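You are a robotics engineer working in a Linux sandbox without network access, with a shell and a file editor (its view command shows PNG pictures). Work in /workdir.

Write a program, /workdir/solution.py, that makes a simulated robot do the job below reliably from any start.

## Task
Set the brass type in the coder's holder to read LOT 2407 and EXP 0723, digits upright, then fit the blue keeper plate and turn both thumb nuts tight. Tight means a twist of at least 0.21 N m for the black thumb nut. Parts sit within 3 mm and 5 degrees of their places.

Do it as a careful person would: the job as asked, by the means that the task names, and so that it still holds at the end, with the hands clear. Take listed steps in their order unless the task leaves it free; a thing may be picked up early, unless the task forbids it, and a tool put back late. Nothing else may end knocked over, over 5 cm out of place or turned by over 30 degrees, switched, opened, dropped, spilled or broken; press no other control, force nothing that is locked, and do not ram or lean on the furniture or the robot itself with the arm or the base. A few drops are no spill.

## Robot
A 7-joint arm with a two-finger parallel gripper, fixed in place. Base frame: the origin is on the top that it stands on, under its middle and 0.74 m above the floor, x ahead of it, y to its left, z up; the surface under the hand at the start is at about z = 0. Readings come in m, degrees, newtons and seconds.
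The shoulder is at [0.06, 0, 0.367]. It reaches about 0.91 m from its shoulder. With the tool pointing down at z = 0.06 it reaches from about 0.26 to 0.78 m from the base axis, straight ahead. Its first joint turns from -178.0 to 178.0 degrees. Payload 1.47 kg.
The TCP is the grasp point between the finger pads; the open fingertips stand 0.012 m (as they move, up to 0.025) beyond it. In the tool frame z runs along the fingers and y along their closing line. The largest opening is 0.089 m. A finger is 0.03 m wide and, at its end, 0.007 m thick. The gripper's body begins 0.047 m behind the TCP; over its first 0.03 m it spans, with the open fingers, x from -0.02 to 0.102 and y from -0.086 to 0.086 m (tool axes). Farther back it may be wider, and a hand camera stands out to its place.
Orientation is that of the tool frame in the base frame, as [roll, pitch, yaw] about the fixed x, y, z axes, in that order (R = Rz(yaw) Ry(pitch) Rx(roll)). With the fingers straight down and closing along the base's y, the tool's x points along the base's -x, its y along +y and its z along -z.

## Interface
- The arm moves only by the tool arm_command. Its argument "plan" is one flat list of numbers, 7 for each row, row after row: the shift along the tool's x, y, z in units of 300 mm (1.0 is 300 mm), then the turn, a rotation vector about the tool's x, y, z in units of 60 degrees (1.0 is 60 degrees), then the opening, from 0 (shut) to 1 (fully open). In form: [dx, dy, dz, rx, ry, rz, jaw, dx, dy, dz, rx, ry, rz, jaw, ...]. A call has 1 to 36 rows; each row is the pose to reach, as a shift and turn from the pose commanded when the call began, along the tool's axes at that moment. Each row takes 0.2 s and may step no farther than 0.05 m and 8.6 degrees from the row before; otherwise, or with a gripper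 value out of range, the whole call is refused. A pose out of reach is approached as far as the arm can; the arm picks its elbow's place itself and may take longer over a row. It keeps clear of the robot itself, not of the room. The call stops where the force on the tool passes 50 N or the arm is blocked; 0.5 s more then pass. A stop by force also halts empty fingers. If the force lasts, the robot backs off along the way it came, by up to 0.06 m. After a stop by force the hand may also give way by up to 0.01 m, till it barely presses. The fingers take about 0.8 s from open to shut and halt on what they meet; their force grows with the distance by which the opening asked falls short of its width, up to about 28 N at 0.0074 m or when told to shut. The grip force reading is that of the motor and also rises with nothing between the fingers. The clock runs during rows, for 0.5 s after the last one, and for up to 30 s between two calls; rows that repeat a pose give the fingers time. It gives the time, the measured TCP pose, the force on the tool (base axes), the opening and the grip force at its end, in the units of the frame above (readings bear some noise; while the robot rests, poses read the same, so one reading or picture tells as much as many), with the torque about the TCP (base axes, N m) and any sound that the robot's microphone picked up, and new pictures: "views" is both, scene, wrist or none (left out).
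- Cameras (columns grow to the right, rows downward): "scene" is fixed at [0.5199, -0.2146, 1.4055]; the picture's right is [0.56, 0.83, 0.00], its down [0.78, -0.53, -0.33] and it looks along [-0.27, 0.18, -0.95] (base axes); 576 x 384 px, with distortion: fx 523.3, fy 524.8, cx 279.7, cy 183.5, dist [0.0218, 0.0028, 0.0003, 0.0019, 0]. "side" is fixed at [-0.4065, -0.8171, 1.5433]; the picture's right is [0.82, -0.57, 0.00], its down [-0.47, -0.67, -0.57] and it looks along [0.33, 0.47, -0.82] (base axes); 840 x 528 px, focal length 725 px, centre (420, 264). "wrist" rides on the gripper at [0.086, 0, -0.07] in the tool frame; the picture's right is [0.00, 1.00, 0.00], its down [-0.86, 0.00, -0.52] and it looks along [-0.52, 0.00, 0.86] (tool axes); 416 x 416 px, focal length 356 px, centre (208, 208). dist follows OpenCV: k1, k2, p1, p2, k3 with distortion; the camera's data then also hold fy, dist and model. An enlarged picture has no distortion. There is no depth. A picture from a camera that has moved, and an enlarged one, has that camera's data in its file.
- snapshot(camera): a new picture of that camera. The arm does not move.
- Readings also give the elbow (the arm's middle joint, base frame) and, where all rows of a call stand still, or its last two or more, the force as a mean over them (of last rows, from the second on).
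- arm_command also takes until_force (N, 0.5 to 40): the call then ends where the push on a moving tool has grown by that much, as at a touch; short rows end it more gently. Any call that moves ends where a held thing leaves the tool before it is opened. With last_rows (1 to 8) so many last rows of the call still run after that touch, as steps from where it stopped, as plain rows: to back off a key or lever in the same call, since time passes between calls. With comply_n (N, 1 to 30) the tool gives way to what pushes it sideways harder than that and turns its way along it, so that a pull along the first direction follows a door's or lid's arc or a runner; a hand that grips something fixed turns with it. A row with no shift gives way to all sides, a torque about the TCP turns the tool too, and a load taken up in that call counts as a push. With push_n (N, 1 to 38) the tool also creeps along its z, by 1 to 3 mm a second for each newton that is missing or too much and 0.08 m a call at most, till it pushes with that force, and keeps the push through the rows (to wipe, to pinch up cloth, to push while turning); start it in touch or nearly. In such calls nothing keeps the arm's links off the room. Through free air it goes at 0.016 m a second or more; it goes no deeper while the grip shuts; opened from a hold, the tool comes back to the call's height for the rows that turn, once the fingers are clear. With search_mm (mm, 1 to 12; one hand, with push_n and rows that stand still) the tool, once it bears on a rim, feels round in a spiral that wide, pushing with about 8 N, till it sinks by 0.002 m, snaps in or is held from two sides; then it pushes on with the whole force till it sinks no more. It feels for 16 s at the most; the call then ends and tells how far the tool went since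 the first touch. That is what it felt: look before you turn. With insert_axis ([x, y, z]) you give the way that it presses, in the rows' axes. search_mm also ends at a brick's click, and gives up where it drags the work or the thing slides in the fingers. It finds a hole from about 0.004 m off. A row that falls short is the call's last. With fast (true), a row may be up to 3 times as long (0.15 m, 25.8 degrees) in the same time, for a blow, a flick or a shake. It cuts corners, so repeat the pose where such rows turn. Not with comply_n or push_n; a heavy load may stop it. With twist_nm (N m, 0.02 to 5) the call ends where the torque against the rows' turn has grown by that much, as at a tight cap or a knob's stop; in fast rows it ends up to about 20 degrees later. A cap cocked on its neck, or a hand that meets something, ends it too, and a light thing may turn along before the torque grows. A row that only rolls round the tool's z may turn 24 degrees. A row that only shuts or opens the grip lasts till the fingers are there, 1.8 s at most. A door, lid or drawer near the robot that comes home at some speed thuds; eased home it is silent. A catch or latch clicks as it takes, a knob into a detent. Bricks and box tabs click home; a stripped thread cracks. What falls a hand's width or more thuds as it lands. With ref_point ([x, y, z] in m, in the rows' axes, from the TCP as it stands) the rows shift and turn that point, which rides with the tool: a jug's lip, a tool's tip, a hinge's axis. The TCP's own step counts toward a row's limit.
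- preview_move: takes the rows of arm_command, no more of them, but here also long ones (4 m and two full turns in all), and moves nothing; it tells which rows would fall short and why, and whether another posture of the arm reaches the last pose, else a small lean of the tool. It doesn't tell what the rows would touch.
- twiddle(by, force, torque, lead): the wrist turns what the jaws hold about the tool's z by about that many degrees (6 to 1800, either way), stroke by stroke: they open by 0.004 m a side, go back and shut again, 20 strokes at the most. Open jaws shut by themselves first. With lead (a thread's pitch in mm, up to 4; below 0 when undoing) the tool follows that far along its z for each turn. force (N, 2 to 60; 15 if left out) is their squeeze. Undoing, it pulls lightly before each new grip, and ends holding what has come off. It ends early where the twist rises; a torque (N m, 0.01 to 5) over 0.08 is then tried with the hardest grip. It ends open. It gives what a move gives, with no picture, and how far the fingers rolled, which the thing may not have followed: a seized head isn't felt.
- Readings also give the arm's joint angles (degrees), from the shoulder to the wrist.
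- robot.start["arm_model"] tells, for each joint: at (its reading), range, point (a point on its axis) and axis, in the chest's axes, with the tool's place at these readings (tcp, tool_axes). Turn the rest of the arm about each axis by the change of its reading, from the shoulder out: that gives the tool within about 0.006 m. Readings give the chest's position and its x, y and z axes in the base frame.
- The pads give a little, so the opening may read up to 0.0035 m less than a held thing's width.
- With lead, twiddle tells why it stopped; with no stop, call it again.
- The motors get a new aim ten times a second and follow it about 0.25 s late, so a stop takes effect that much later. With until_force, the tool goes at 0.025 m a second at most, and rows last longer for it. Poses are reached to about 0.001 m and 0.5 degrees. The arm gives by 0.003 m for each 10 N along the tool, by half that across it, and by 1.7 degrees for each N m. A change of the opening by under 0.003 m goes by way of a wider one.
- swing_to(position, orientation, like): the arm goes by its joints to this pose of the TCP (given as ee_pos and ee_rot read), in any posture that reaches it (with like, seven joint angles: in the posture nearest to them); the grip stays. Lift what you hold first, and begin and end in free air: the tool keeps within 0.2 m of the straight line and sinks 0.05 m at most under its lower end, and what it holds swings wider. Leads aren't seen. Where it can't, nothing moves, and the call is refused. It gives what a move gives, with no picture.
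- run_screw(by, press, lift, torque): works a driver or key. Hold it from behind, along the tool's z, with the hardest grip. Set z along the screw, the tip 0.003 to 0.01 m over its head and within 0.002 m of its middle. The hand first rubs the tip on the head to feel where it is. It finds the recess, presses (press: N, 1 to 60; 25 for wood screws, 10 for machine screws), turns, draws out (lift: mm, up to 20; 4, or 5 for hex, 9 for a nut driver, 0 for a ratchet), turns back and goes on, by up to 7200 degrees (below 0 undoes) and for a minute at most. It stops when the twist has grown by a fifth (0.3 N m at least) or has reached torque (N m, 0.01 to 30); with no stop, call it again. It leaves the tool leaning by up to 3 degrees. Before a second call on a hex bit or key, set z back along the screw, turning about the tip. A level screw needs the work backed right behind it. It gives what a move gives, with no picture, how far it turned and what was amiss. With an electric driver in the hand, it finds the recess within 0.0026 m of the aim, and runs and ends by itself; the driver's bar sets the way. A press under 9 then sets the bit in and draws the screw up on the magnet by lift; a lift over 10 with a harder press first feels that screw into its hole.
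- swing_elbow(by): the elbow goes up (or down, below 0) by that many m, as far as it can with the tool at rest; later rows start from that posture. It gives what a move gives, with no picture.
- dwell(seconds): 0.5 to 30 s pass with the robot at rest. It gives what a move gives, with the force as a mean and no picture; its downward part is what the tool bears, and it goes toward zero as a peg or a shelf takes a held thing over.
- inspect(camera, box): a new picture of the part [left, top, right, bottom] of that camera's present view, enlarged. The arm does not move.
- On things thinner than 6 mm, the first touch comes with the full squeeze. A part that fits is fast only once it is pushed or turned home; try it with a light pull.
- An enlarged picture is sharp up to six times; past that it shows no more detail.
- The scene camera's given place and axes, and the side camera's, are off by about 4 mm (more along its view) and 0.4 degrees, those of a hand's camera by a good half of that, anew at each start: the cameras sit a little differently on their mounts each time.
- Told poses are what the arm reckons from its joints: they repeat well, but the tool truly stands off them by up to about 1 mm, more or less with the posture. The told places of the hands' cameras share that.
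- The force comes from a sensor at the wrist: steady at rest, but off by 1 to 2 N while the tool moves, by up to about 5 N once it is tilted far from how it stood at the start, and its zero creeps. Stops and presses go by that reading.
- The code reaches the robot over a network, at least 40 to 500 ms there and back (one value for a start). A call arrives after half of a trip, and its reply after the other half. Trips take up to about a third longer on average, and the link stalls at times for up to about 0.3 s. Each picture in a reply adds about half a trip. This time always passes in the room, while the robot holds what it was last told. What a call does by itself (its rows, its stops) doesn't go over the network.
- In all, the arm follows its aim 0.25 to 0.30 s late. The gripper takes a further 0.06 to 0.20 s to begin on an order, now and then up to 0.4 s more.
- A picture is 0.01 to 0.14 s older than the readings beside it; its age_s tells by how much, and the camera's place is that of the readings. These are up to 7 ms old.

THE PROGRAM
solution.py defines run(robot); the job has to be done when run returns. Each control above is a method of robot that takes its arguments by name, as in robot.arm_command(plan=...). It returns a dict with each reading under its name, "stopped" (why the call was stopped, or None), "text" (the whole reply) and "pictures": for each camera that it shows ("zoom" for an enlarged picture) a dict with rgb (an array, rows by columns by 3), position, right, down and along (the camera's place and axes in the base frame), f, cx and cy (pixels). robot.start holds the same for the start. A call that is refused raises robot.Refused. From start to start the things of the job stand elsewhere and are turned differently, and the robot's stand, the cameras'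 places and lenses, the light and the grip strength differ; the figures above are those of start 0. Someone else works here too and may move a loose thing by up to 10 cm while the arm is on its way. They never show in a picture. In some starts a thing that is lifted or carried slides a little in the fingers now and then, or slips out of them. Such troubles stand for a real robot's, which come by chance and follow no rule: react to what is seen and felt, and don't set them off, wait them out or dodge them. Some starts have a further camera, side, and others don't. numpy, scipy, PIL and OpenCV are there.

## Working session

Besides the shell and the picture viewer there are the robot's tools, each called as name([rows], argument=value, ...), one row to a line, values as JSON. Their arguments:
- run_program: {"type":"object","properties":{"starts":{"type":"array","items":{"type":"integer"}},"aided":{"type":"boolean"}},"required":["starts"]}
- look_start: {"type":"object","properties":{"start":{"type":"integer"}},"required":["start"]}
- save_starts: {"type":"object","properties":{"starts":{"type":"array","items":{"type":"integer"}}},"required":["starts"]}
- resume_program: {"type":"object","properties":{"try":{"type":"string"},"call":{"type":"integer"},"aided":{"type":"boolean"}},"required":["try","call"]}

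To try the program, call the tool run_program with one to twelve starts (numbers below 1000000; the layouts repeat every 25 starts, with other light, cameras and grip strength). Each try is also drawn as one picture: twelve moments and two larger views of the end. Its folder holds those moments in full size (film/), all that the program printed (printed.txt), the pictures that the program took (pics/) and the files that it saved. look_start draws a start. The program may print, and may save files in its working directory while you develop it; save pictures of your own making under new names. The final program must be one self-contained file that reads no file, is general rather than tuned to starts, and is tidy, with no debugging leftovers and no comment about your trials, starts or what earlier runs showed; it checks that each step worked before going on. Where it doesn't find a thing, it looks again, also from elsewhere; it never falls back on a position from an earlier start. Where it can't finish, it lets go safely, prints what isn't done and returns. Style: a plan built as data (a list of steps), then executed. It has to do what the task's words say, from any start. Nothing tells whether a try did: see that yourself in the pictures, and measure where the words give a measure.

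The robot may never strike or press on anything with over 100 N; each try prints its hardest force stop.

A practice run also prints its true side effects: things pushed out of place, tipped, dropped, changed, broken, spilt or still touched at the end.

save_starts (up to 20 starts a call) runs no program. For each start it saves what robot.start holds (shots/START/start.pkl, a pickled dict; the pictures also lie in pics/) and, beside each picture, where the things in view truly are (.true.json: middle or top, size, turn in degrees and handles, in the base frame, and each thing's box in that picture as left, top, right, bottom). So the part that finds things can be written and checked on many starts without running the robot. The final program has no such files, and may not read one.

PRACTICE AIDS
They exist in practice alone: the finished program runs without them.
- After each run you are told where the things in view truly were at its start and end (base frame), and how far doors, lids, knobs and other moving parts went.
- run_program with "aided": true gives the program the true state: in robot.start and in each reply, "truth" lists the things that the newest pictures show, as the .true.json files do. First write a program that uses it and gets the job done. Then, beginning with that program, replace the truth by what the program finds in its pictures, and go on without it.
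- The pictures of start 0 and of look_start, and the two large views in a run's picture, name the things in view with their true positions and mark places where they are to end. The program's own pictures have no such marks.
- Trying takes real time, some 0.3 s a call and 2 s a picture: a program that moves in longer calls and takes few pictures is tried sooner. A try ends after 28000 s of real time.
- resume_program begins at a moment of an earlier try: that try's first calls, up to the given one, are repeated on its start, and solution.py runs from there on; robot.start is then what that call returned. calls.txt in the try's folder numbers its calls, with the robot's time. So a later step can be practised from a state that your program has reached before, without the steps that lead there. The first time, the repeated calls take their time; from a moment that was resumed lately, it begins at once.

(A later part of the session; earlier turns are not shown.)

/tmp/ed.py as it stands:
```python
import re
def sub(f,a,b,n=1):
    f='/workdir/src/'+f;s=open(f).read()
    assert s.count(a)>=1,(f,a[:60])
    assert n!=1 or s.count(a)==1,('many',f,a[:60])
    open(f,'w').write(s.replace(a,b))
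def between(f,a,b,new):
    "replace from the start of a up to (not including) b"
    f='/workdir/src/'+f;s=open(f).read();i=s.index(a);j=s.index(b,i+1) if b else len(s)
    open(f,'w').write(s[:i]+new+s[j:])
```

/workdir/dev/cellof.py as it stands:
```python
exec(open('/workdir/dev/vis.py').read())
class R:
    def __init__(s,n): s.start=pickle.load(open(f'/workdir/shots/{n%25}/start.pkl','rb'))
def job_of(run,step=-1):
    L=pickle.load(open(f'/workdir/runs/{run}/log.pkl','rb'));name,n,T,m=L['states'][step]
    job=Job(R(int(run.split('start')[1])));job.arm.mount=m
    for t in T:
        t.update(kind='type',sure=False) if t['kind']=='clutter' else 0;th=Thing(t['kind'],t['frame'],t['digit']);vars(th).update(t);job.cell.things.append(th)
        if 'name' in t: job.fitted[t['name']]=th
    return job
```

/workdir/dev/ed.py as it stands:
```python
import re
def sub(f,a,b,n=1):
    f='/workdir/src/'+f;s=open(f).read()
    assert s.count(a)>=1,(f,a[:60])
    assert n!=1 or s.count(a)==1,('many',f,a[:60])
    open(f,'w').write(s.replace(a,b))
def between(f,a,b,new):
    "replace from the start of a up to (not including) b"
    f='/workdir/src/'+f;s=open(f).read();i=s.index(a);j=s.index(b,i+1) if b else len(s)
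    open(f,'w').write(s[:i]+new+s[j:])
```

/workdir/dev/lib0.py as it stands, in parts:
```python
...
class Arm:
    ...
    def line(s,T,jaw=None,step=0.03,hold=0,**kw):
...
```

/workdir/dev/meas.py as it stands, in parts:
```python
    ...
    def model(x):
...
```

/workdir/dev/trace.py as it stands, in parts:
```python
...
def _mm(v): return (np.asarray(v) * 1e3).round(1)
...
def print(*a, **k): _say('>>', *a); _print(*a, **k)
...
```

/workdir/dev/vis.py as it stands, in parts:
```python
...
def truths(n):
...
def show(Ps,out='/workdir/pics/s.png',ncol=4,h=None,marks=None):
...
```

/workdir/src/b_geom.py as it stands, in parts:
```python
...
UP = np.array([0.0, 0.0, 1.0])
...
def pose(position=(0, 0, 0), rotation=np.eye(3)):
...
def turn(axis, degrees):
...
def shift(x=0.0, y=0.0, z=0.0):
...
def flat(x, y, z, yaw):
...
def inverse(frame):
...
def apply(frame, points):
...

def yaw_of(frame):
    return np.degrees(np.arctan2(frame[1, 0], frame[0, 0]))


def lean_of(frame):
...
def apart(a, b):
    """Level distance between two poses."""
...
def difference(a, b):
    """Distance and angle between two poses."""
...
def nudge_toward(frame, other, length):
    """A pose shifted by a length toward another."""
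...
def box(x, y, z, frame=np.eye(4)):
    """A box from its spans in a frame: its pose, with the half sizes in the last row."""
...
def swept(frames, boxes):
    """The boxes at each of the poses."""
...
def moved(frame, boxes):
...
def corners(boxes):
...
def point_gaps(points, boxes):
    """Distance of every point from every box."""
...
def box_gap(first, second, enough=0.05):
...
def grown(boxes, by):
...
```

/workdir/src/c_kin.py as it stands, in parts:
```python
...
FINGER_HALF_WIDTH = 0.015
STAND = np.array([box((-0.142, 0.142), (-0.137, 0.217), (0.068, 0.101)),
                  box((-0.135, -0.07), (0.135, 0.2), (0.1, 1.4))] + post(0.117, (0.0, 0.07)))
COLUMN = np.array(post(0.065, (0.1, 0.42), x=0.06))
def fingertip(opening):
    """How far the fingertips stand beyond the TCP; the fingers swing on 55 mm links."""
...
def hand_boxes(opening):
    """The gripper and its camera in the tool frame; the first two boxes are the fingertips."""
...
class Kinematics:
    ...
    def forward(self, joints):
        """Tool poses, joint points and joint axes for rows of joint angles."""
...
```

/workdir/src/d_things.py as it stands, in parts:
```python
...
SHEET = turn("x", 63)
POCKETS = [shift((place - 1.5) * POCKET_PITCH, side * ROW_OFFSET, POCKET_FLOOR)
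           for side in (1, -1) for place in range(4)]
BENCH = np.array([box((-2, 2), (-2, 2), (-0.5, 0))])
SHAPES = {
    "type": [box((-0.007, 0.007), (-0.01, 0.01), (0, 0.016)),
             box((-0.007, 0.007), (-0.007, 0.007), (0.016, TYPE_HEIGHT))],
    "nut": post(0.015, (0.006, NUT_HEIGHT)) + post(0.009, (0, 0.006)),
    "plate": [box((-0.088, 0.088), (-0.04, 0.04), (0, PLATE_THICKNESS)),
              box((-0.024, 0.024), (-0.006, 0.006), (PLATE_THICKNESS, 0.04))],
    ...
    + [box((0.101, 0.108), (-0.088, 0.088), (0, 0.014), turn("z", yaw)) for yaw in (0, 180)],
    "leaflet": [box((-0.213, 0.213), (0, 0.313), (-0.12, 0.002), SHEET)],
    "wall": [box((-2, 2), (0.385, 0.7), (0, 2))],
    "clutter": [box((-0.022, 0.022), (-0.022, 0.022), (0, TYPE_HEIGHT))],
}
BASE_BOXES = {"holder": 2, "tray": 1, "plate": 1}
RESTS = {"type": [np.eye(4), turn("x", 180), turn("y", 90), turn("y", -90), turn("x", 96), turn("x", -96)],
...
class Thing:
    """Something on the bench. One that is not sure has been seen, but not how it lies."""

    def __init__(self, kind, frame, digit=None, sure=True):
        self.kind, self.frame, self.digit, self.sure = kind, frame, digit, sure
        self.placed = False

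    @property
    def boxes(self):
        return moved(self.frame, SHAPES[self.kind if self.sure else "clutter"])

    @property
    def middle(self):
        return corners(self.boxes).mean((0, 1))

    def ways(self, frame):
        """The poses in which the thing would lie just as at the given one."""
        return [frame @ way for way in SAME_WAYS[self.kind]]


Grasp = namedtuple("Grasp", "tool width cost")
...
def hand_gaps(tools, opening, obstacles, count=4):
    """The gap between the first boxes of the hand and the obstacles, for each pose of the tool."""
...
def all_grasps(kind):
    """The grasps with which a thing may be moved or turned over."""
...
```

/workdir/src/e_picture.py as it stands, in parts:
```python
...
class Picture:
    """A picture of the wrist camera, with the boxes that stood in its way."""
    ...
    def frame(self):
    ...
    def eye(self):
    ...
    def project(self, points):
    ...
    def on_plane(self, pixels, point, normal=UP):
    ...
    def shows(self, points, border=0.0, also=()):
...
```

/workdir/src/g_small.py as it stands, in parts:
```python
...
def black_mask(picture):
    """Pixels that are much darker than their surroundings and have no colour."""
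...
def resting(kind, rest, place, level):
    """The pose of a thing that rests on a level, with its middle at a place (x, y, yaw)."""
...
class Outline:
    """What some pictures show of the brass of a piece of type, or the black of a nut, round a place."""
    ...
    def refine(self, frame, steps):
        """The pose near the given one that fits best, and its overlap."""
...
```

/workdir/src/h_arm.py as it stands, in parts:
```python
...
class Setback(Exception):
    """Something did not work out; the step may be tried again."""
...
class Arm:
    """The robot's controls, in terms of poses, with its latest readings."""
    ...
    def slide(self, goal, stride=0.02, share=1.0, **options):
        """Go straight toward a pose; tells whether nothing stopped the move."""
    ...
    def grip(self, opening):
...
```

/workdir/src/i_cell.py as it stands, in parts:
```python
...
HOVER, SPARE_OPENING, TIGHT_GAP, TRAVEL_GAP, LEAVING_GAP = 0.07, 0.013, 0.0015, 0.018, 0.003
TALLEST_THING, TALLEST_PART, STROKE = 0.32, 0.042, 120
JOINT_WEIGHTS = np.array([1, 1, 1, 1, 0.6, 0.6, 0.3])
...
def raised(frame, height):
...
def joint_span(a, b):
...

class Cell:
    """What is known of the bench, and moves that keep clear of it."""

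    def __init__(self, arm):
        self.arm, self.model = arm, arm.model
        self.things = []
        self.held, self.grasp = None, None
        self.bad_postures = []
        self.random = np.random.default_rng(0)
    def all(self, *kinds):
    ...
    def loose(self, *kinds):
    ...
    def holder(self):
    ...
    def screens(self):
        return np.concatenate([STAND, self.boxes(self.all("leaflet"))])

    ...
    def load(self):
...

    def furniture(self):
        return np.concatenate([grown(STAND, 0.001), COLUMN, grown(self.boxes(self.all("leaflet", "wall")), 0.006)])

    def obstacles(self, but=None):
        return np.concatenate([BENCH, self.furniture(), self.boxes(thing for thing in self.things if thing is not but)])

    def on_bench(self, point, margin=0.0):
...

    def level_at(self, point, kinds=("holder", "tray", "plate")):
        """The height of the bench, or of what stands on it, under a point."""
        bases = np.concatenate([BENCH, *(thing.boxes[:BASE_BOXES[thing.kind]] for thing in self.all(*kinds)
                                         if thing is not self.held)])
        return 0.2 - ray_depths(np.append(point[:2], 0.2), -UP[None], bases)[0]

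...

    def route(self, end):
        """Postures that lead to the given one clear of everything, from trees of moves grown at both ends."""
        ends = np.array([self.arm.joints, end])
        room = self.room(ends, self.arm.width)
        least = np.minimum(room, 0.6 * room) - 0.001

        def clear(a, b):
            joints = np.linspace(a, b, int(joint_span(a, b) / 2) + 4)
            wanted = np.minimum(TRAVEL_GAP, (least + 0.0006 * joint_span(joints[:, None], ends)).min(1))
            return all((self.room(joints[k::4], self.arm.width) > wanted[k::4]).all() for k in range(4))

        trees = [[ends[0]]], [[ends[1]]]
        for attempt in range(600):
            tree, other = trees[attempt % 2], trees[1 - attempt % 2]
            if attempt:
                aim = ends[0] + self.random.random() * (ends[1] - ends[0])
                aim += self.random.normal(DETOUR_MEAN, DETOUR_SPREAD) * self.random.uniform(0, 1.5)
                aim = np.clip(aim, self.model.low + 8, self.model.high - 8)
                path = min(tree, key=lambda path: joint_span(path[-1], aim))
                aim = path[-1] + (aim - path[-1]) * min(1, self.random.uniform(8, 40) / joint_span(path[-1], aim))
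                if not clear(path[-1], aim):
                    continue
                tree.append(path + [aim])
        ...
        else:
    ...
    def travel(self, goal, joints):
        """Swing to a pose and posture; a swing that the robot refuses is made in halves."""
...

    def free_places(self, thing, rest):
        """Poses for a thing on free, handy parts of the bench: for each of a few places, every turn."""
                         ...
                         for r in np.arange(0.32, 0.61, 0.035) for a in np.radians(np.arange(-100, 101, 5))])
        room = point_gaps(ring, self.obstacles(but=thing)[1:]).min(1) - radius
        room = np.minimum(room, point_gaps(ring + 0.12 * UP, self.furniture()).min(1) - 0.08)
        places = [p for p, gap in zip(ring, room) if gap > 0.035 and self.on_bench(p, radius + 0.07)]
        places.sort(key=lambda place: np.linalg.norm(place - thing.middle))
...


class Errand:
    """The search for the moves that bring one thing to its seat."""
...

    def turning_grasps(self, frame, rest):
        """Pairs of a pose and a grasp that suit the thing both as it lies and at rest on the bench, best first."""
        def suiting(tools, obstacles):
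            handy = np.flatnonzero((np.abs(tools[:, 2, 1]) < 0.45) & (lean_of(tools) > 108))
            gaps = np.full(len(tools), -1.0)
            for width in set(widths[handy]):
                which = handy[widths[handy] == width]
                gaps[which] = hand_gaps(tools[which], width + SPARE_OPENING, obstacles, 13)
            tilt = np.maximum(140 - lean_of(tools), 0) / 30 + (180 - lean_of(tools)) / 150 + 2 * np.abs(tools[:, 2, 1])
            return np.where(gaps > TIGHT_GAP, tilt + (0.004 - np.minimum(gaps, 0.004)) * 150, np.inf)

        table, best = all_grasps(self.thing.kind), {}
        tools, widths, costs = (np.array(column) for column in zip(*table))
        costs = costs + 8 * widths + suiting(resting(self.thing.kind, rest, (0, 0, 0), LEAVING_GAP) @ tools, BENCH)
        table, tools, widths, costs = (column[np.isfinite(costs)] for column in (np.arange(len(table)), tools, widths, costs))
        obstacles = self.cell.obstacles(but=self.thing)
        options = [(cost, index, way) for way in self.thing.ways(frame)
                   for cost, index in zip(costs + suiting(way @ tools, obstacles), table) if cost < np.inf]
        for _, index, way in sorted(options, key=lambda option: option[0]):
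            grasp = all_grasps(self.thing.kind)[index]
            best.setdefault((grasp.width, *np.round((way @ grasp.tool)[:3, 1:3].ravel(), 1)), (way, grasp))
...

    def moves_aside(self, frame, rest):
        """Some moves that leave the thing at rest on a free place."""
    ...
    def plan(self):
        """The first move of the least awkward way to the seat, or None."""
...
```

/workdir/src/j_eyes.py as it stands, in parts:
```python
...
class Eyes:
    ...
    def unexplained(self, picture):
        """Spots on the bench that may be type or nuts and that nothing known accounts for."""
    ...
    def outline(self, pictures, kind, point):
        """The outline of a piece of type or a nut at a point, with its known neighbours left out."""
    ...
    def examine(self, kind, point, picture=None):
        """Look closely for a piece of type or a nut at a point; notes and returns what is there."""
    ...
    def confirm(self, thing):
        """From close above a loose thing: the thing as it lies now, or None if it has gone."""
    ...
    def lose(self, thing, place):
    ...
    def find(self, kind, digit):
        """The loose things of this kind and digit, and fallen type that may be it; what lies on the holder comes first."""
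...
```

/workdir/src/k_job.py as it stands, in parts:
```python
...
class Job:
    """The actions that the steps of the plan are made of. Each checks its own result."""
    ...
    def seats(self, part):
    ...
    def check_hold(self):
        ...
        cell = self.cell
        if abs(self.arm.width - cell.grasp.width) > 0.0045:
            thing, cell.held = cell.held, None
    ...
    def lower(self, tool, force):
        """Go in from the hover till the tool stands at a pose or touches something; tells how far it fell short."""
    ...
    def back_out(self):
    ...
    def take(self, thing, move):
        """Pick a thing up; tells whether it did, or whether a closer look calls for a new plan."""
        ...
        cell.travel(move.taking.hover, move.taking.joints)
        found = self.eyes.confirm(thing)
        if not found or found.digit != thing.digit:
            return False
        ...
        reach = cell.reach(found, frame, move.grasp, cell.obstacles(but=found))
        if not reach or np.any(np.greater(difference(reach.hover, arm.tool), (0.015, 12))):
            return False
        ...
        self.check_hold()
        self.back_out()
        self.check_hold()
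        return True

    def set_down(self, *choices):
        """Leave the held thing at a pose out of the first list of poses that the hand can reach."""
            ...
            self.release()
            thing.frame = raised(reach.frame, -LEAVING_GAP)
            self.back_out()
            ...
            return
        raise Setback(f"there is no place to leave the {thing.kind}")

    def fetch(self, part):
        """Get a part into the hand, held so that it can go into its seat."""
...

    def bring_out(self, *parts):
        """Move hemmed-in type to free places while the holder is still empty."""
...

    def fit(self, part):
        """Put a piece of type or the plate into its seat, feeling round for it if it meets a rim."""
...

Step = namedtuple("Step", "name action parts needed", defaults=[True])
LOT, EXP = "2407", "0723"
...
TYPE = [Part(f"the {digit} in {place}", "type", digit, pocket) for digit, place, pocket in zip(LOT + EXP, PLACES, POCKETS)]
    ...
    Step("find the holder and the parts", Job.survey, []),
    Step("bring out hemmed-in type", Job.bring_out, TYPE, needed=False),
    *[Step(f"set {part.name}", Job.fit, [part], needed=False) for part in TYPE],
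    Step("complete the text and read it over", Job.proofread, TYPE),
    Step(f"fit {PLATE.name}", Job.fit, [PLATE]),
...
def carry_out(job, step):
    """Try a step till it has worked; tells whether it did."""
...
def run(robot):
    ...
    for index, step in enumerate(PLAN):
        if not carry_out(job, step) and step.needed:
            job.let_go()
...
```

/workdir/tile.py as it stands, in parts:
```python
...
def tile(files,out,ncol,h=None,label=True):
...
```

View /workdir/pics/s.png

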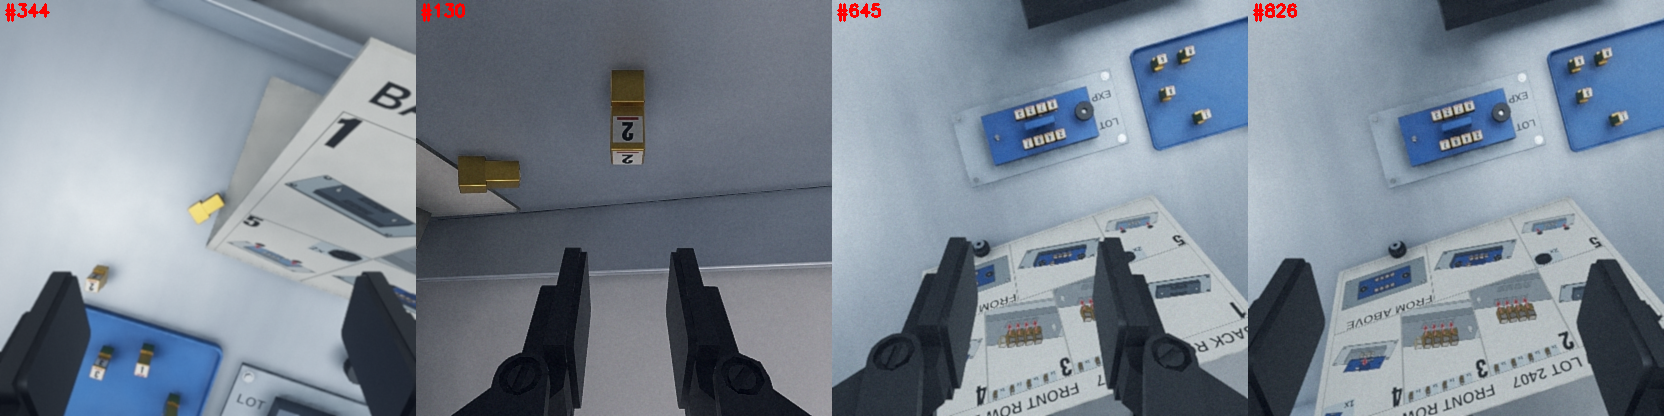

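```bash
cd /workdir; sed -n '44,57p' runs/024_start6/trace.txt | cut -c1-170; python3 -W ignore - <<'EOF'
exec(open('/workdir/dev/cellof.py').read())
job=job_of('024_start8');P,S=load('024_start8');cell=job.cell;pt=np.array((.442,-.303,.015))
print(apply(inverse(cell.all('leaflet')[0].frame),pt))
Z=[i for i,p in enumerate(P) if i>100 and p.focal>900 and np.linalg.norm(p.project(pt)-p.size/2)<120]
print(Z[:12])
for i in (184,274,108,107): print(i,P[i].n,P[i].shows(pt,12),[(k,s.round(3)) for k,s in job.eyes.unexplained(P[i])])
for i in Z[:4]:
    o=job.eyes.outline([P[i]],'nut',pt);f,ov=o.fit(0);g,ov2=o.refine(f,Outline.STEPS);print(i,round(ov,2),round(lean_of(f)),round(ov2,2),round(lean_of(g)))
show([P[i] for i in Z[:4]] or [P[107]],ncol=4)
EOF
sed -n '808,816p' runs/024_start9/calls.txt
```

```text
244s #190 took type 7 True (180, '', 'awk', np.int64(0)) w 0.0141 q5 0
247s #193   holder [ 0.2 -0.1 -0. ] r[ 0. -0.  0.]
247s #194   measure type 7 [-0.   0.1 -0.5] r[ 0.  -0.7  0.2] pic 72
251s #196   pressed [-0.9  0.3 14.3] r[ 0.  -0.1  0.2] F [-0.4, 0.1, -0.5] [-0.01, -0.05, 0.0] q5 1
270s #197 CALL arm_command search  [] F [-4.2, 3.1, 7.1] [0.09, 0.08, 0.03] w 0.0141 None [299.1 214.5  65.7] y-90.1 l178.8 [ 40  13   2 159   5   7 128]
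274s #201   measure type 7 [0.7 0.2 0.2] r[-0.2 -1.4  0.1] pic 73
274s #201 == set the 0 in place 1 of EXP
284s #206 confirm type None None [-0.3  0.2  1.6] r[-0.   2.  -0.2]
291s #211 took type None True (90, 'aside', 'awk', np.int64(0)) w 0.0141 q5 12
299s #219 confirm type None None [-0.9 -0.4 -3.5] r[-0.  0. -0.]
304s #223 confirm type None None [1.  0.2 1.7] r[-0.  0. -0.]
314s #232 took type None True (110, 'aside', 'awk', np.int64(0)) w 0.0141 q5 106
314s #233 RAISED swing_to was refused: it found no way there; nothing moved swing_to [ 23.  11.  10. 149. 106.  10.  47.] [391.6 184.7 104.2] y-120.0 l154.2 [ 21.  -7.  1
332s #243 confirm type None GONE
[ 0.0984 -0.0083  0.015 ]
[]
184 645 [ True] [('nut', array([0.137, 0.092, 0.018]))]
274 826 [ True] [('nut', array([0.136, 0.103, 0.018]))]
108 348 [False] [('nut', array([ 0.165, -0.469,  0.018]))]
107 345 [False] [('nut', array([ 0.316, -0.218,  0.018]))]
808 1177.0 s arm_command
809 1179.0 s arm_command
810 1180.4 s arm_command
811 1182.0 s arm_command
812 1184.3 s swing_to
813 1184.3 s inspect
814 1187.4 s arm_command
815 1188.2 s arm_command
816 1189.4 s arm_command
```

View /workdir/pics/s.png

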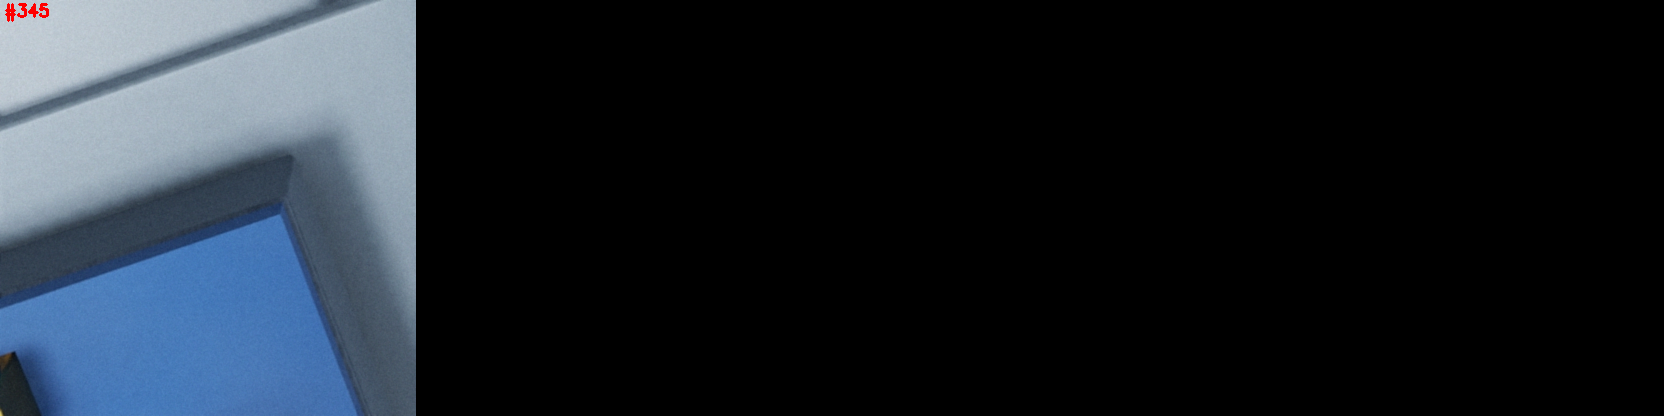

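```bash
cd /workdir; python3 -W ignore - <<'EOF'
exec(open('/workdir/dev/cellof.py').read())
ims=[]
def wire(p,B,im):
    for b in B:
        C=p.project(corners(b[None])[0])
        for i in range(8):
            for j in (1,2,4):
                if not i&j: cv2.line(im,tuple(C[i].astype(int)),tuple(C[i|j].astype(int)),(0,255,0),1)
cands=[]
for run in ['024_start0','024_start1','024_start6','024_start7','024_start9','024_start2','024_start10','024_start15','024_start3']:
    job=job_of(run);P,S=load(run);L=job.cell.all('leaflet')[0]
    for i,p in enumerate(P):
        e=apply(inverse(L.frame),p.eye)
        for sx in (-1,1):
            q=apply(L.frame,(sx*.2,.12,.02));u=p.project(q)
            if p.focal<500 and (u>60).all() and (u<356).all() and sx*e[0]>.25: cands.append((sx*e[0]/e[2]+e[1],run,i,p,L))
cands.sort(key=lambda c:-c[0])
seen=set()
for c in cands:
    if c[1] in seen: continue
    seen.add(c[1]);im=c[3].rgb.astype(np.uint8).copy();wire(c[3],L.boxes*0+c[4].boxes,im);ims.append(im);print(c[:3])
    if len(ims)==3:break
job=job_of('024_start8');P,S=load('024_start8');p=P[274];im=p.rgb.astype(np.uint8).copy();im[~p.clear]//=2;im[black_mask(p)]=(255,0,0);ims.append(cv2.resize(im[180:320,90:230],(416,416)))
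tile(ims,'/workdir/pics/s.png',4,None)
EOF
cat src/f_patterns.py | grep -n -A8 LEAFLET
```

```text
(np.float64(3.013097033319374), '024_start2', 138)
(np.float64(1.929044712324917), '024_start10', 63)
(np.float64(1.8393169625084238), '024_start1', 48)
29:LEAFLET_PATTERN = pattern("blue", ((-0.12, 0.205), (0.02, 0.24)), 0.0,
30-                          [((0.055, 0.195), (0.034, 0.1), 0.25), ((0.081, 0.168), (0.047, 0.089), 1.0),
31-                           ((-0.064, -0.024), (0.072, 0.101), 0.8), ((-0.024, 0.014), (0.064, 0.094), 0.8),
32-                           ((0.124, 0.174), (0.2, 0.221), 1.0)], (0.125, 0.068), 360, SHEET)
33-
34-
35-def dark_mask(picture):
36-    return (picture.grey < 0.45 * np.median(picture.grey[picture.clear])) & picture.clear
37-
```

View /workdir/pics/s.png

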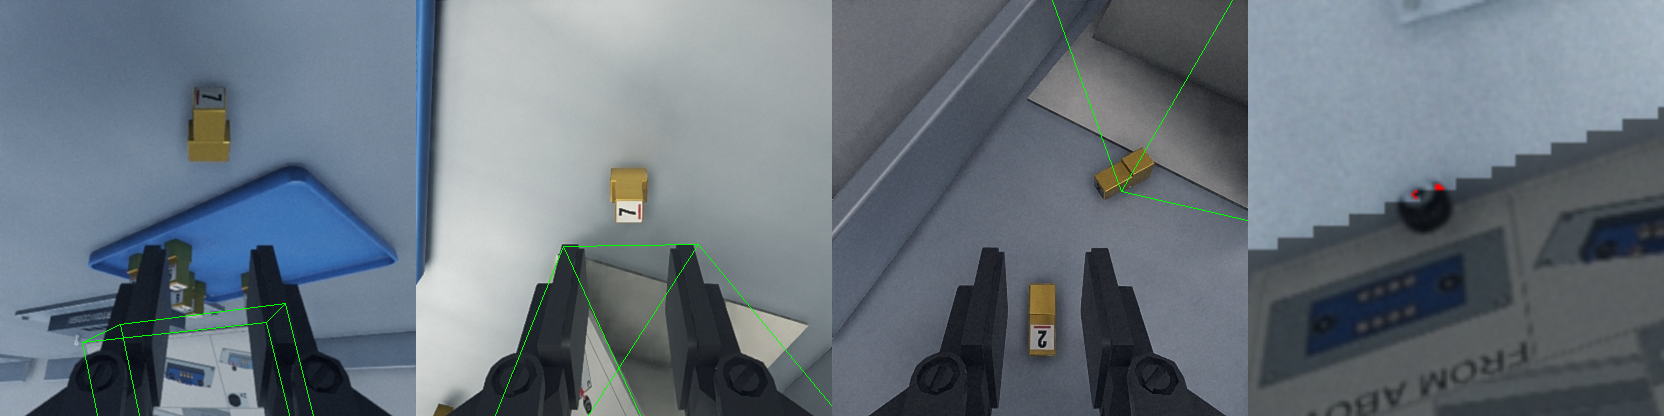

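```bash
cd /workdir; python3 -W ignore - <<'EOF'
exec(open('/workdir/dev/cellof.py').read())
job=job_of('024_start1');P,S=load('024_start1');p=P[48];L=job.cell.all('leaflet')[0].frame
for u in ((1030-832,98),(1095-832,37),(1247-832,207),(1247-832,120)): print(apply(inverse(L),p.on_plane(u,.002*UP)))
job=job_of('024_start10');P,S=load('024_start10');p=P[63];L=job.cell.all('leaflet')[0].frame
for u in ((807-416,325),(590-416,259)): print(apply(inverse(L),p.on_plane(u,.002*UP)))
ims=[]
for n in (0,3,4,11,19,24,10,9):
    S=pickle.load(open(f'/workdir/shots/{n}/start.pkl','rb'))
    T=[t for t in truths(n) if t['name'].startswith('leaflet')]
    for cam in ('scene','side'):
        if cam in S['pictures'] and T:
            d=S['pictures'][cam];p=Picture(d,pose(d['position'],np.array([d['right'],d['down'],d['along']]).T),np.eye(4),STAND)
            F=flat(*T[0]['centre'][:2],0,T[0]['yaw']);e=apply(inverse(F),p.eye);u=p.project(F[:3,3]+.1*UP).astype(int)
            if e[1]>-.2 and (u>20).all() and (u<p.size-20).all():
                print(n,cam,e.round(2));im=np.pad(d['rgb'],((130,130),(130,130),(0,0)))[u[1]:u[1]+260,u[0]:u[0]+260];ims.append(cv2.resize(im,(416,416)))
tile(ims[:4],'/workdir/pics/s.png',4,None)
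EOF
```

```text
[-0.2097  0.1978  0.002 ]
[-0.1262  0.1862  0.002 ]
[-0.2136  0.03    0.002 ]
[-0.1447  0.0516  0.002 ]
[-0.2112  0.188   0.002 ]
[-0.2105  0.0171  0.002 ]
0 scene [ 0.18 -0.03  1.41]
3 scene [-0.46 -0.13  1.36]
19 scene [ 0.13 -0.15  1.1 ]
```

View /workdir/pics/s.png

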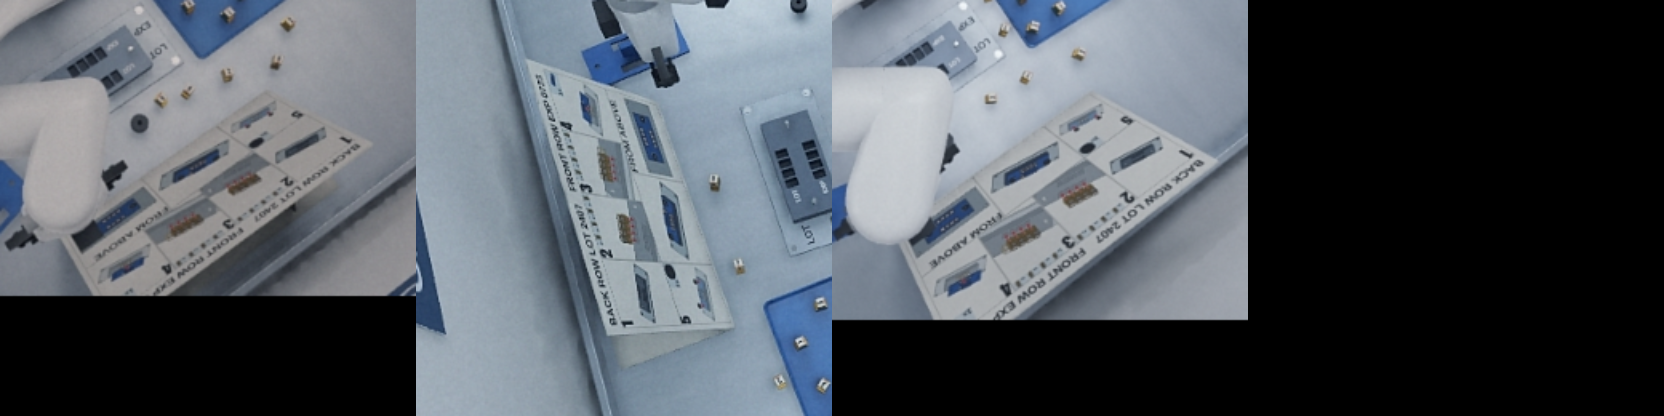

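```bash
cd /workdir; cat > /tmp/e.py <<'EOF'
exec(open('/workdir/dev/ed.py').read())
sub('d_things.py','''    "leaflet": [box((-0.213, 0.213), (0, 0.313), (-0.12, 0.002), SHEET)],
    "wall": [box((-2, 2), (0.385, 0.7), (0, 2))],''','''    "leaflet": [box((-0.212, 0.212), (0, 0.196), (0, 0.002)), box((-0.217, 0.217), (0, 0.319), (-0.01, 0.007), SHEET),
                box((-0.14, 0.14), (0, 0.313), (-0.126, 0), SHEET)],
    "wall": [box((-2, 2), (0.379, 0.7), (0, 2))],''')
sub('d_things.py','''BASE_BOXES = {"holder": 2, "tray": 1, "plate": 1}''','''LEAFLET_PRINT = np.array([box((-0.213, 0.213), (0.025, 0.313), (-0.004, 0.002), SHEET),
                          box((-0.13, 0.13), (0.025, 0.313), (-0.12, 0), SHEET)])
BASE_BOXES = {"holder": 2, "tray": 1, "plate": 1, "leaflet": 1}''')
sub('i_cell.py','return np.concatenate([STAND, self.boxes(self.all("leaflet"))])','return np.concatenate([STAND] + [moved(leaflet.frame, LEAFLET_PRINT) for leaflet in self.all("leaflet")])')
sub('i_cell.py','''    def furniture(self):
        return np.concatenate([grown(STAND, 0.001), COLUMN, grown(self.boxes(self.all("leaflet", "wall")), 0.006)])

''','')
sub('i_cell.py','np.concatenate([BENCH, self.furniture(), self.boxes(thing for thing in self.things if thing is not but)])','np.concatenate([BENCH, grown(STAND, 0.001), COLUMN, self.boxes(thing for thing in self.things if thing is not but)])')
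sub('i_cell.py','kinds=("holder", "tray", "plate")):','kinds=tuple(BASE_BOXES)):')
sub('i_cell.py','''        room = point_gaps(ring, self.obstacles(but=thing)[1:]).min(1) - radius
        room = np.minimum(room, point_gaps(ring + 0.12 * UP, self.furniture()).min(1) - 0.08)
''','''        obstacles = self.obstacles(but=thing)[1:]
        room = np.minimum(point_gaps(ring, obstacles).min(1) - radius, point_gaps(ring + 0.13 * UP, obstacles).min(1) - 0.08)
''')
between('i_cell.py','    def route(','            tree, other = trees','''    def route(self, end):
        """Postures that lead to the given one clear of everything, from trees of moves grown at both ends.

        A load is kept low; the longer the search lasts, the higher it may go.
        """
        ends = np.array([self.arm.joints, end])
        room = self.room(ends, self.arm.width)
        least = np.minimum(room, 0.6 * room) - 0.001
        ceiling = self.model.forward(ends)[0][:, 2, 3].max() + (0.04 if self.held else np.inf)

        def clear(a, b):
            joints = np.linspace(a, b, int(joint_span(a, b) / 2) + 4)
            wanted = np.minimum(TRAVEL_GAP, (least + 0.0006 * joint_span(joints[:, None], ends)).min(1))
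            return self.model.forward(joints)[0][:, 2, 3].max() < ceiling and all(
                (self.room(joints[k::4], self.arm.width) > wanted[k::4]).all() for k in range(4))

        trees = [[ends[0]]], [[ends[1]]]
        for attempt in range(1500):
            ceiling += 0.0005
''')
sub('i_cell.py','''        def suiting(tools, obstacles):''','''        def suiting(tools, obstacles):''')
between('i_cell.py','    def turning_grasps(','    def moves_aside','''    def turning_grasps(self, frame, rest):
        """Pairs of a pose and a grasp that suit the thing both as it lies and at rest on the bench, best first.

        A thing that is only to be shifted may be pinched askew.
        """
        kind, table, best = self.thing.kind, all_grasps(self.thing.kind), {}
        tools, widths, costs = (np.array(column) for column in zip(*table))
        costs = costs + 8 * widths + hand_costs(resting(kind, rest, (0, 0, 0), LEAVING_GAP) @ tools, widths, BENCH)
        usable = np.flatnonzero(np.isfinite(costs))
        obstacles = np.concatenate([self.cell.obstacles(but=self.thing), moved(frame, SHAPES[kind])])
        skews = (0, -12, 12, -25, 25) if kind == "type" and rest[2, :3] @ frame[2, :3] > 0.95 else (0,)
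        options = []
        for way, skew in itertools.product(self.thing.ways(frame), skews):
            takings = skewed(way @ tools[usable], skew)
            options += zip(costs[usable] + hand_costs(takings, widths[usable], obstacles) + abs(skew) / 25, usable, takings)
        for _, index, tool in sorted((option for option in options if option[0] < np.inf), key=lambda option: option[0]):
            best.setdefault((widths[index], *np.round(tool[:3, 1:3].ravel(), 1)), (tool @ inverse(tools[index]), table[index]))
        return best.values()

''')
sub('i_cell.py','''class Cell:''','''def skewed(tools, angle):
    """Poses of the tool, each turned about the upright through its fingertips."""
    pivots = tools[:, :3, 3] + 0.02 * tools[:, :3, 2]
    result = turn("z", angle) @ tools
    result[:, :3, 3] += pivots - apply(turn("z", angle), pivots)
    return result


def hand_costs(tools, widths, obstacles):
    """How ill each pose of the open hand suits: the less it leans and the more room it has, the better."""
    leans, rolls, gaps = 180 - lean_of(tools), np.abs(tools[:, 2, 1]), np.zeros(len(tools))
    for width in set(widths):
        which = (widths == width) & (rolls < 0.45) & (leans < 72)
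        gaps[which] = hand_gaps(tools[which], width + SPARE_OPENING, obstacles, 13)
    costs = np.maximum(leans - 40, 0) / 30 + leans / 150 + 2 * rolls + 150 * np.maximum(0.004 - gaps, 0)
    return np.where(gaps > TIGHT_GAP, costs, np.inf)


class Cell:''')
between('k_job.py','        found = self.eyes.confirm(thing)\n','        if not reach or np.any','''        aim = inverse(thing.frame) @ move.taking.frame
        found = self.eyes.confirm(thing)
        if not found or found.digit != thing.digit:
            return False
        reach = cell.reach(found, found.frame @ aim, move.grasp, cell.obstacles(but=found))
''')
sub('k_job.py','if abs(self.arm.width - cell.grasp.width) > 0.0045:','if not -0.0045 < self.arm.width - cell.grasp.width < 0.009:')
sub('k_job.py','''            self.back_out()
            self.eyes.confirm(thing)
''','''            self.back_out()
            self.eyes.examine(thing.kind, thing.middle) if thing.kind != "plate" else None
''')
EOF
python3 /tmp/e.py
cat > dev/t15.py <<'EOF'
exec(open('/workdir/dev/cellof.py').read())
for run,step,dig in (('024_start3',1,'7'),('024_start3',-1,'7'),('024_start0',-1,None),('024_start1',-1,None)):
    job=job_of(run,step);cell=job.cell
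    for th in [t for t in cell.loose('type') if t.digit==dig and (dig is None or t.middle[0]<.2)]:
        t=time.time();E=Errand(cell,th,job.seats(TYPE[5]));m=E.plan();print(run,th.middle,round(time.time()-t),E.tolerated,end=' ')
        print(m and (m.grasp.width,round(lean_of(m.taking.tool)),round(difference(m.taking.frame,th.frame)[1]),m.taking.awkward,m.taking.joints.round(),hand_gaps([m.taking.tool],m.grasp.width+.013,cell.obstacles(but=th),13)))
EOF
python3 -W ignore dev/t15.py
```

```text
024_start3 [ 0.1567 -0.0447  0.017 ] 6 0 (0.014, 150, 12, np.int64(0), array([-24.,  -2.,   1., 165.,  -1.,  47.,  -1.]), array([0.0045]))
024_start3 [ 0.1562 -0.0448  0.017 ] 0 0 None
024_start0 [0.4921 0.1995 0.019 ] 0 0 None
024_start1 [0.5961 0.2094 0.0098] 0 0 None
```

```bash
cd /workdir; cat > /tmp/e.py <<'EOF'
exec(open('/workdir/dev/ed.py').read())
between('k_job.py','            thing.frame = raised(reach.frame, -LEAVING_GAP)','            return\n        raise Setback(f"there is no place','''            self.eyes.lose(thing, Thing(thing.kind, reach.frame).middle)
            self.back_out()
''')
between('k_job.py','    def bring_out(','    def fit(','''    def bring_out(self, part):
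        """Move hemmed-in or fallen type to a free place while the holder is still empty."""
        for thing in self.eyes.find(part.kind, part.digit):
            move = thing in self.cell.things and Errand(self.cell, thing, self.seats(part)).plan()
            if move and move.aside is not None:
                if not self.take(thing, move):
                    raise Setback(f"the {part.kind} is not quite where it was")
                self.set_down([move.aside])

''')
sub('k_job.py','''    Step("bring out hemmed-in type", Job.bring_out, TYPE, needed=False),
    *[Step(f"set {part.name}", Job.fit, [part], needed=False) for part in TYPE],
    Step("complete the text and read it over", Job.proofread, TYPE),''','''    *[Step(f"make room to take {part.name}", Job.bring_out, [part]) for part in TYPE],
    *[Step(f"set {part.name}", Job.fit, [part]) for part in TYPE],
    Step("read the text over", Job.proofread, TYPE),''')
sub('k_job.py','''Step = namedtuple("Step", "name action parts needed", defaults=[True])''','''Step = namedtuple("Step", "name action parts")''')
sub('k_job.py','if not carry_out(job, step) and step.needed:','if not carry_out(job, step):')
EOF
python3 /tmp/e.py
cat > dev/t15.py <<'EOF'
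exec(open('/workdir/dev/cellof.py').read())
for run,step,F in (('024_start3',-1,None),('024_start0',-1,resting('type',turn('y',90),(.499,.192,143),.002)),('024_start0',-1,resting('type',turn('y',-90),(.499,.192,143),.002)),('024_start1',-1,None)):
    job=job_of(run,step);cell=job.cell
    cell.things=[t for t in cell.things if not (t.placed and apart(t.frame,cell.holder@POCKETS[6])<.005)]
    for th in cell.loose('type'):
        if th.digit in list('1568'): continue
        if F is not None: th.frame=F
        t=time.time();E=Errand(cell,th,job.seats(TYPE[6 if run[-1]!='3' else 5]));m=E.plan();print(run,th.middle,round(time.time()-t),E.tolerated,end=' ')
        print(m and (m.grasp.width,round(lean_of(m.taking.tool)),round(difference(m.taking.frame,th.frame)[1]),m.taking.awkward,m.taking.joints.round(),hand_gaps([m.taking.tool],m.grasp.width+.013,cell.obstacles(but=th),13)))
EOF
python3 -W ignore dev/t15.py
```

```text
024_start3 [ 0.1562 -0.0448  0.017 ] 6 0 (0.014, 150, 12, np.int64(0), array([-24.,  -3.,   1., 165.,  -1.,  47.,  -1.]), array([0.0039]))
024_start0 [0.4998 0.1914 0.009 ] 0 0 None
024_start0 [0.4982 0.1926 0.009 ] 0 0 None
024_start1 [0.5961 0.2094 0.0098] 0 0 None
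```

```bash
cd /workdir; sed -i 's/if not (t.placed and apart(t.frame,cell.holder@POCKETS\[6\])<.005)\]/if not (t.placed and (inverse(cell.holder)@t.frame)[1,3]<0)]/' dev/t15.py; python3 -W ignore dev/t15.py; python3 -W ignore dev/mkstate.py 024_start1 8; grep -n "== set the 2 in place 3" runs/024_start1/trace.txt | head -2
```

```text
024_start3 [ 0.1562 -0.0448  0.017 ] 5 0 (0.014, 150, 12, np.int64(0), array([-24.,  -3.,   1., 165.,  -1.,  47.,  -1.]), array([0.0039]))
024_start0 [0.4998 0.1914 0.009 ] 4 0 (0.036, 150, 25, np.int64(0), array([ 35.,  44.,   1.,  93., -22.,  67., -29.]), array([0.0037]))
024_start0 [0.4982 0.1926 0.009 ] 7 inf None
024_start1 [0.5961 0.2094 0.0098] 2 0 (0.036, 140, 25, np.int64(0), array([ 31.,  33.,   2., 120., -88.,  34., 127.]), array([0.0036]))
set the 2 in place 3 of EXP call 303
76:414s #303 == set the 2 in place 3 of EXP
```

```bash
cd /workdir; cat > /tmp/e.py <<'EOF'
exec(open('/workdir/dev/ed.py').read())
between('i_cell.py','    def free_places(','class Errand','''    def openness(self, thing, places):
        """How much room a thing and the hand above it would have at each of the places (x, y)."""
        obstacles, points = self.obstacles(but=thing)[1:], np.column_stack([places, np.full(len(places), 0.03)])
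        return np.minimum(point_gaps(points, obstacles).min(1) - thing.radius,
                          point_gaps(points + 0.13 * UP, obstacles).min(1) - 0.08)

    def free_places(self, thing, rest):
        """Poses for a thing over free, handy parts of the bench: for each of a few places, every turn."""
        ring = np.concatenate([self.model.hub + radius * compass(range(-100, 101, 5))
                               for radius in np.arange(0.32, 0.61, 0.035)])
        places = [place for place, room in zip(ring, self.openness(thing, ring))
                  if room > 0.035 and self.on_bench((*place, 0), thing.radius + 0.07)]
        places.sort(key=lambda place: np.linalg.norm(place - thing.middle[:2]))
        return [[resting(thing.kind, rest, (*place, yaw), LEAVING_GAP) for yaw in range(0, 360, 30)]
                for place in places[:30:6]]

    def drag(self, thing):
        """How the shut fingertips can press on a thing and pull it toward the open: the reach and the pull, or None."""
        points, obstacles = corners(thing.boxes).reshape(-1, 3), self.obstacles(but=thing)
        top = points[points[:, 2] > points[:, 2].max() - 0.003].mean(0)
        pulls = DRAG_LENGTH * compass(range(0, 360, 20))
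        radii = np.linalg.norm(top[:2] + pulls - self.model.hub, axis=1)
        merits = np.minimum(self.openness(thing, top[:2] + pulls), 0.05) - np.abs(radii - 0.45) / 4
        for pull in pulls[np.argsort(-merits)[:9]]:
            steps = [shift(*share * pull) for share in np.linspace(0.15, 1, 7)]
            if box_gap(swept(steps, moved(shift(z=0.003), thing.boxes)), obstacles, 0.005) < 0:
                continue
            for tilt, yaw in itertools.product((0, 20, -20, 40, -40, 60, -60), range(0, 360, 30)):
                tool = (flat(*top, yaw) @ turn("x", 180) @ turn("y", tilt)
                        @ shift(np.sign(tilt) * FINGER_HALF_WIDTH, 0, -fingertip(0)))
                if box_gap(swept(steps, moved(tool, hand_boxes(0))), obstacles, 0.005) > TIGHT_GAP:
                    reach = self.reach(thing, thing.frame, Grasp(inverse(thing.frame) @ tool, 0, 0), obstacles)
                    if reach and reach.awkward < 2:
                        return reach, steps[-1]
        return None


''')
sub('i_cell.py','TALLEST_THING, TALLEST_PART, STROKE = 0.32, 0.042, 120','TALLEST_THING, TALLEST_PART, DRAG_LENGTH, STROKE = 0.32, 0.042, 0.05, 120')
sub('b_geom.py','def yaw_of(frame):','''def compass(degrees):
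    """Level directions (x, y)."""
    return np.column_stack([np.cos(np.radians(degrees)), np.sin(np.radians(degrees))])


def yaw_of(frame):''')
sub('d_things.py','''    def ways(self, frame):''','''    @property
    def radius(self):
        return np.linalg.norm(corners(self.boxes)[..., :2] - self.middle[:2], axis=-1).max()

    def ways(self, frame):''')
sub('k_job.py','''    def fetch(self, part):''','''    def drag(self, thing):
        """Pull a thing that cannot be grasped toward the open, if there is a way."""
        arm, (reach, pull) = self.arm, self.cell.drag(thing) or (None, None)
        if reach:
            arm.grip(0)
            self.cell.travel(reach.hover, reach.joints)
            self.eyes.lose(thing, thing.middle)
            self.way_out = reach.hover
            arm.slide(nudge_toward(reach.tool, reach.hover, 0.02))
            self.lower(raised(reach.tool, -0.006), 3)
            arm.slide(pull @ arm.tool, stride=0.005, until_force=15)
            self.way_out = pose(reach.hover[:3, 3] - reach.tool[:3, 3]) @ arm.tool
            self.back_out()

    def fetch(self, part):''')
EOF
python3 /tmp/e.py
cat > dev/x.py <<'EOF'

def _xrun(robot):
    job=Job(robot);cell=job.cell
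    th=[t for t in cell.loose('type') if t.digit is None][0]
    for k in range(3):
        r,p=cell.drag(th);a=th.middle
        _rows=Arm.rows
        def rows(s,*a,**k):
            r=_rows(s,*a,**k);print('  ',_mm(s.tool[:3,3]),r['ft_force'],r['stopped']);return r
        Arm.rows=rows
        job.drag(th);Arm.rows=_rows
        th=job.eyes.find('type','2')[0];print('drag',round(lean_of(r.tool)),_mm(p[:3,3]),'moved',_mm(th.middle-a),round(lean_of(th.frame)))
_run=_xrun
EOF
python3 -W ignore - <<'EOF'
exec(open('/workdir/dev/cellof.py').read())
for tilt in (20,-20):
    tool=flat(0,0,.1,0) @ turn("x", 180) @ turn("y", tilt)@ shift(np.sign(tilt) * FINGER_HALF_WIDTH, 0, -fingertip(0))
    print(corners(moved(tool,hand_boxes(0)[:2]))[...,2].min(), corners(moved(tool,hand_boxes(0)[-1:]))[...,2].min())
EOF
sh dev/build.sh trace state x
```

```text
0.10000000000000002 0.20883900532585448
0.10000000000000002 0.1465913392405828
2015 solution.py
```

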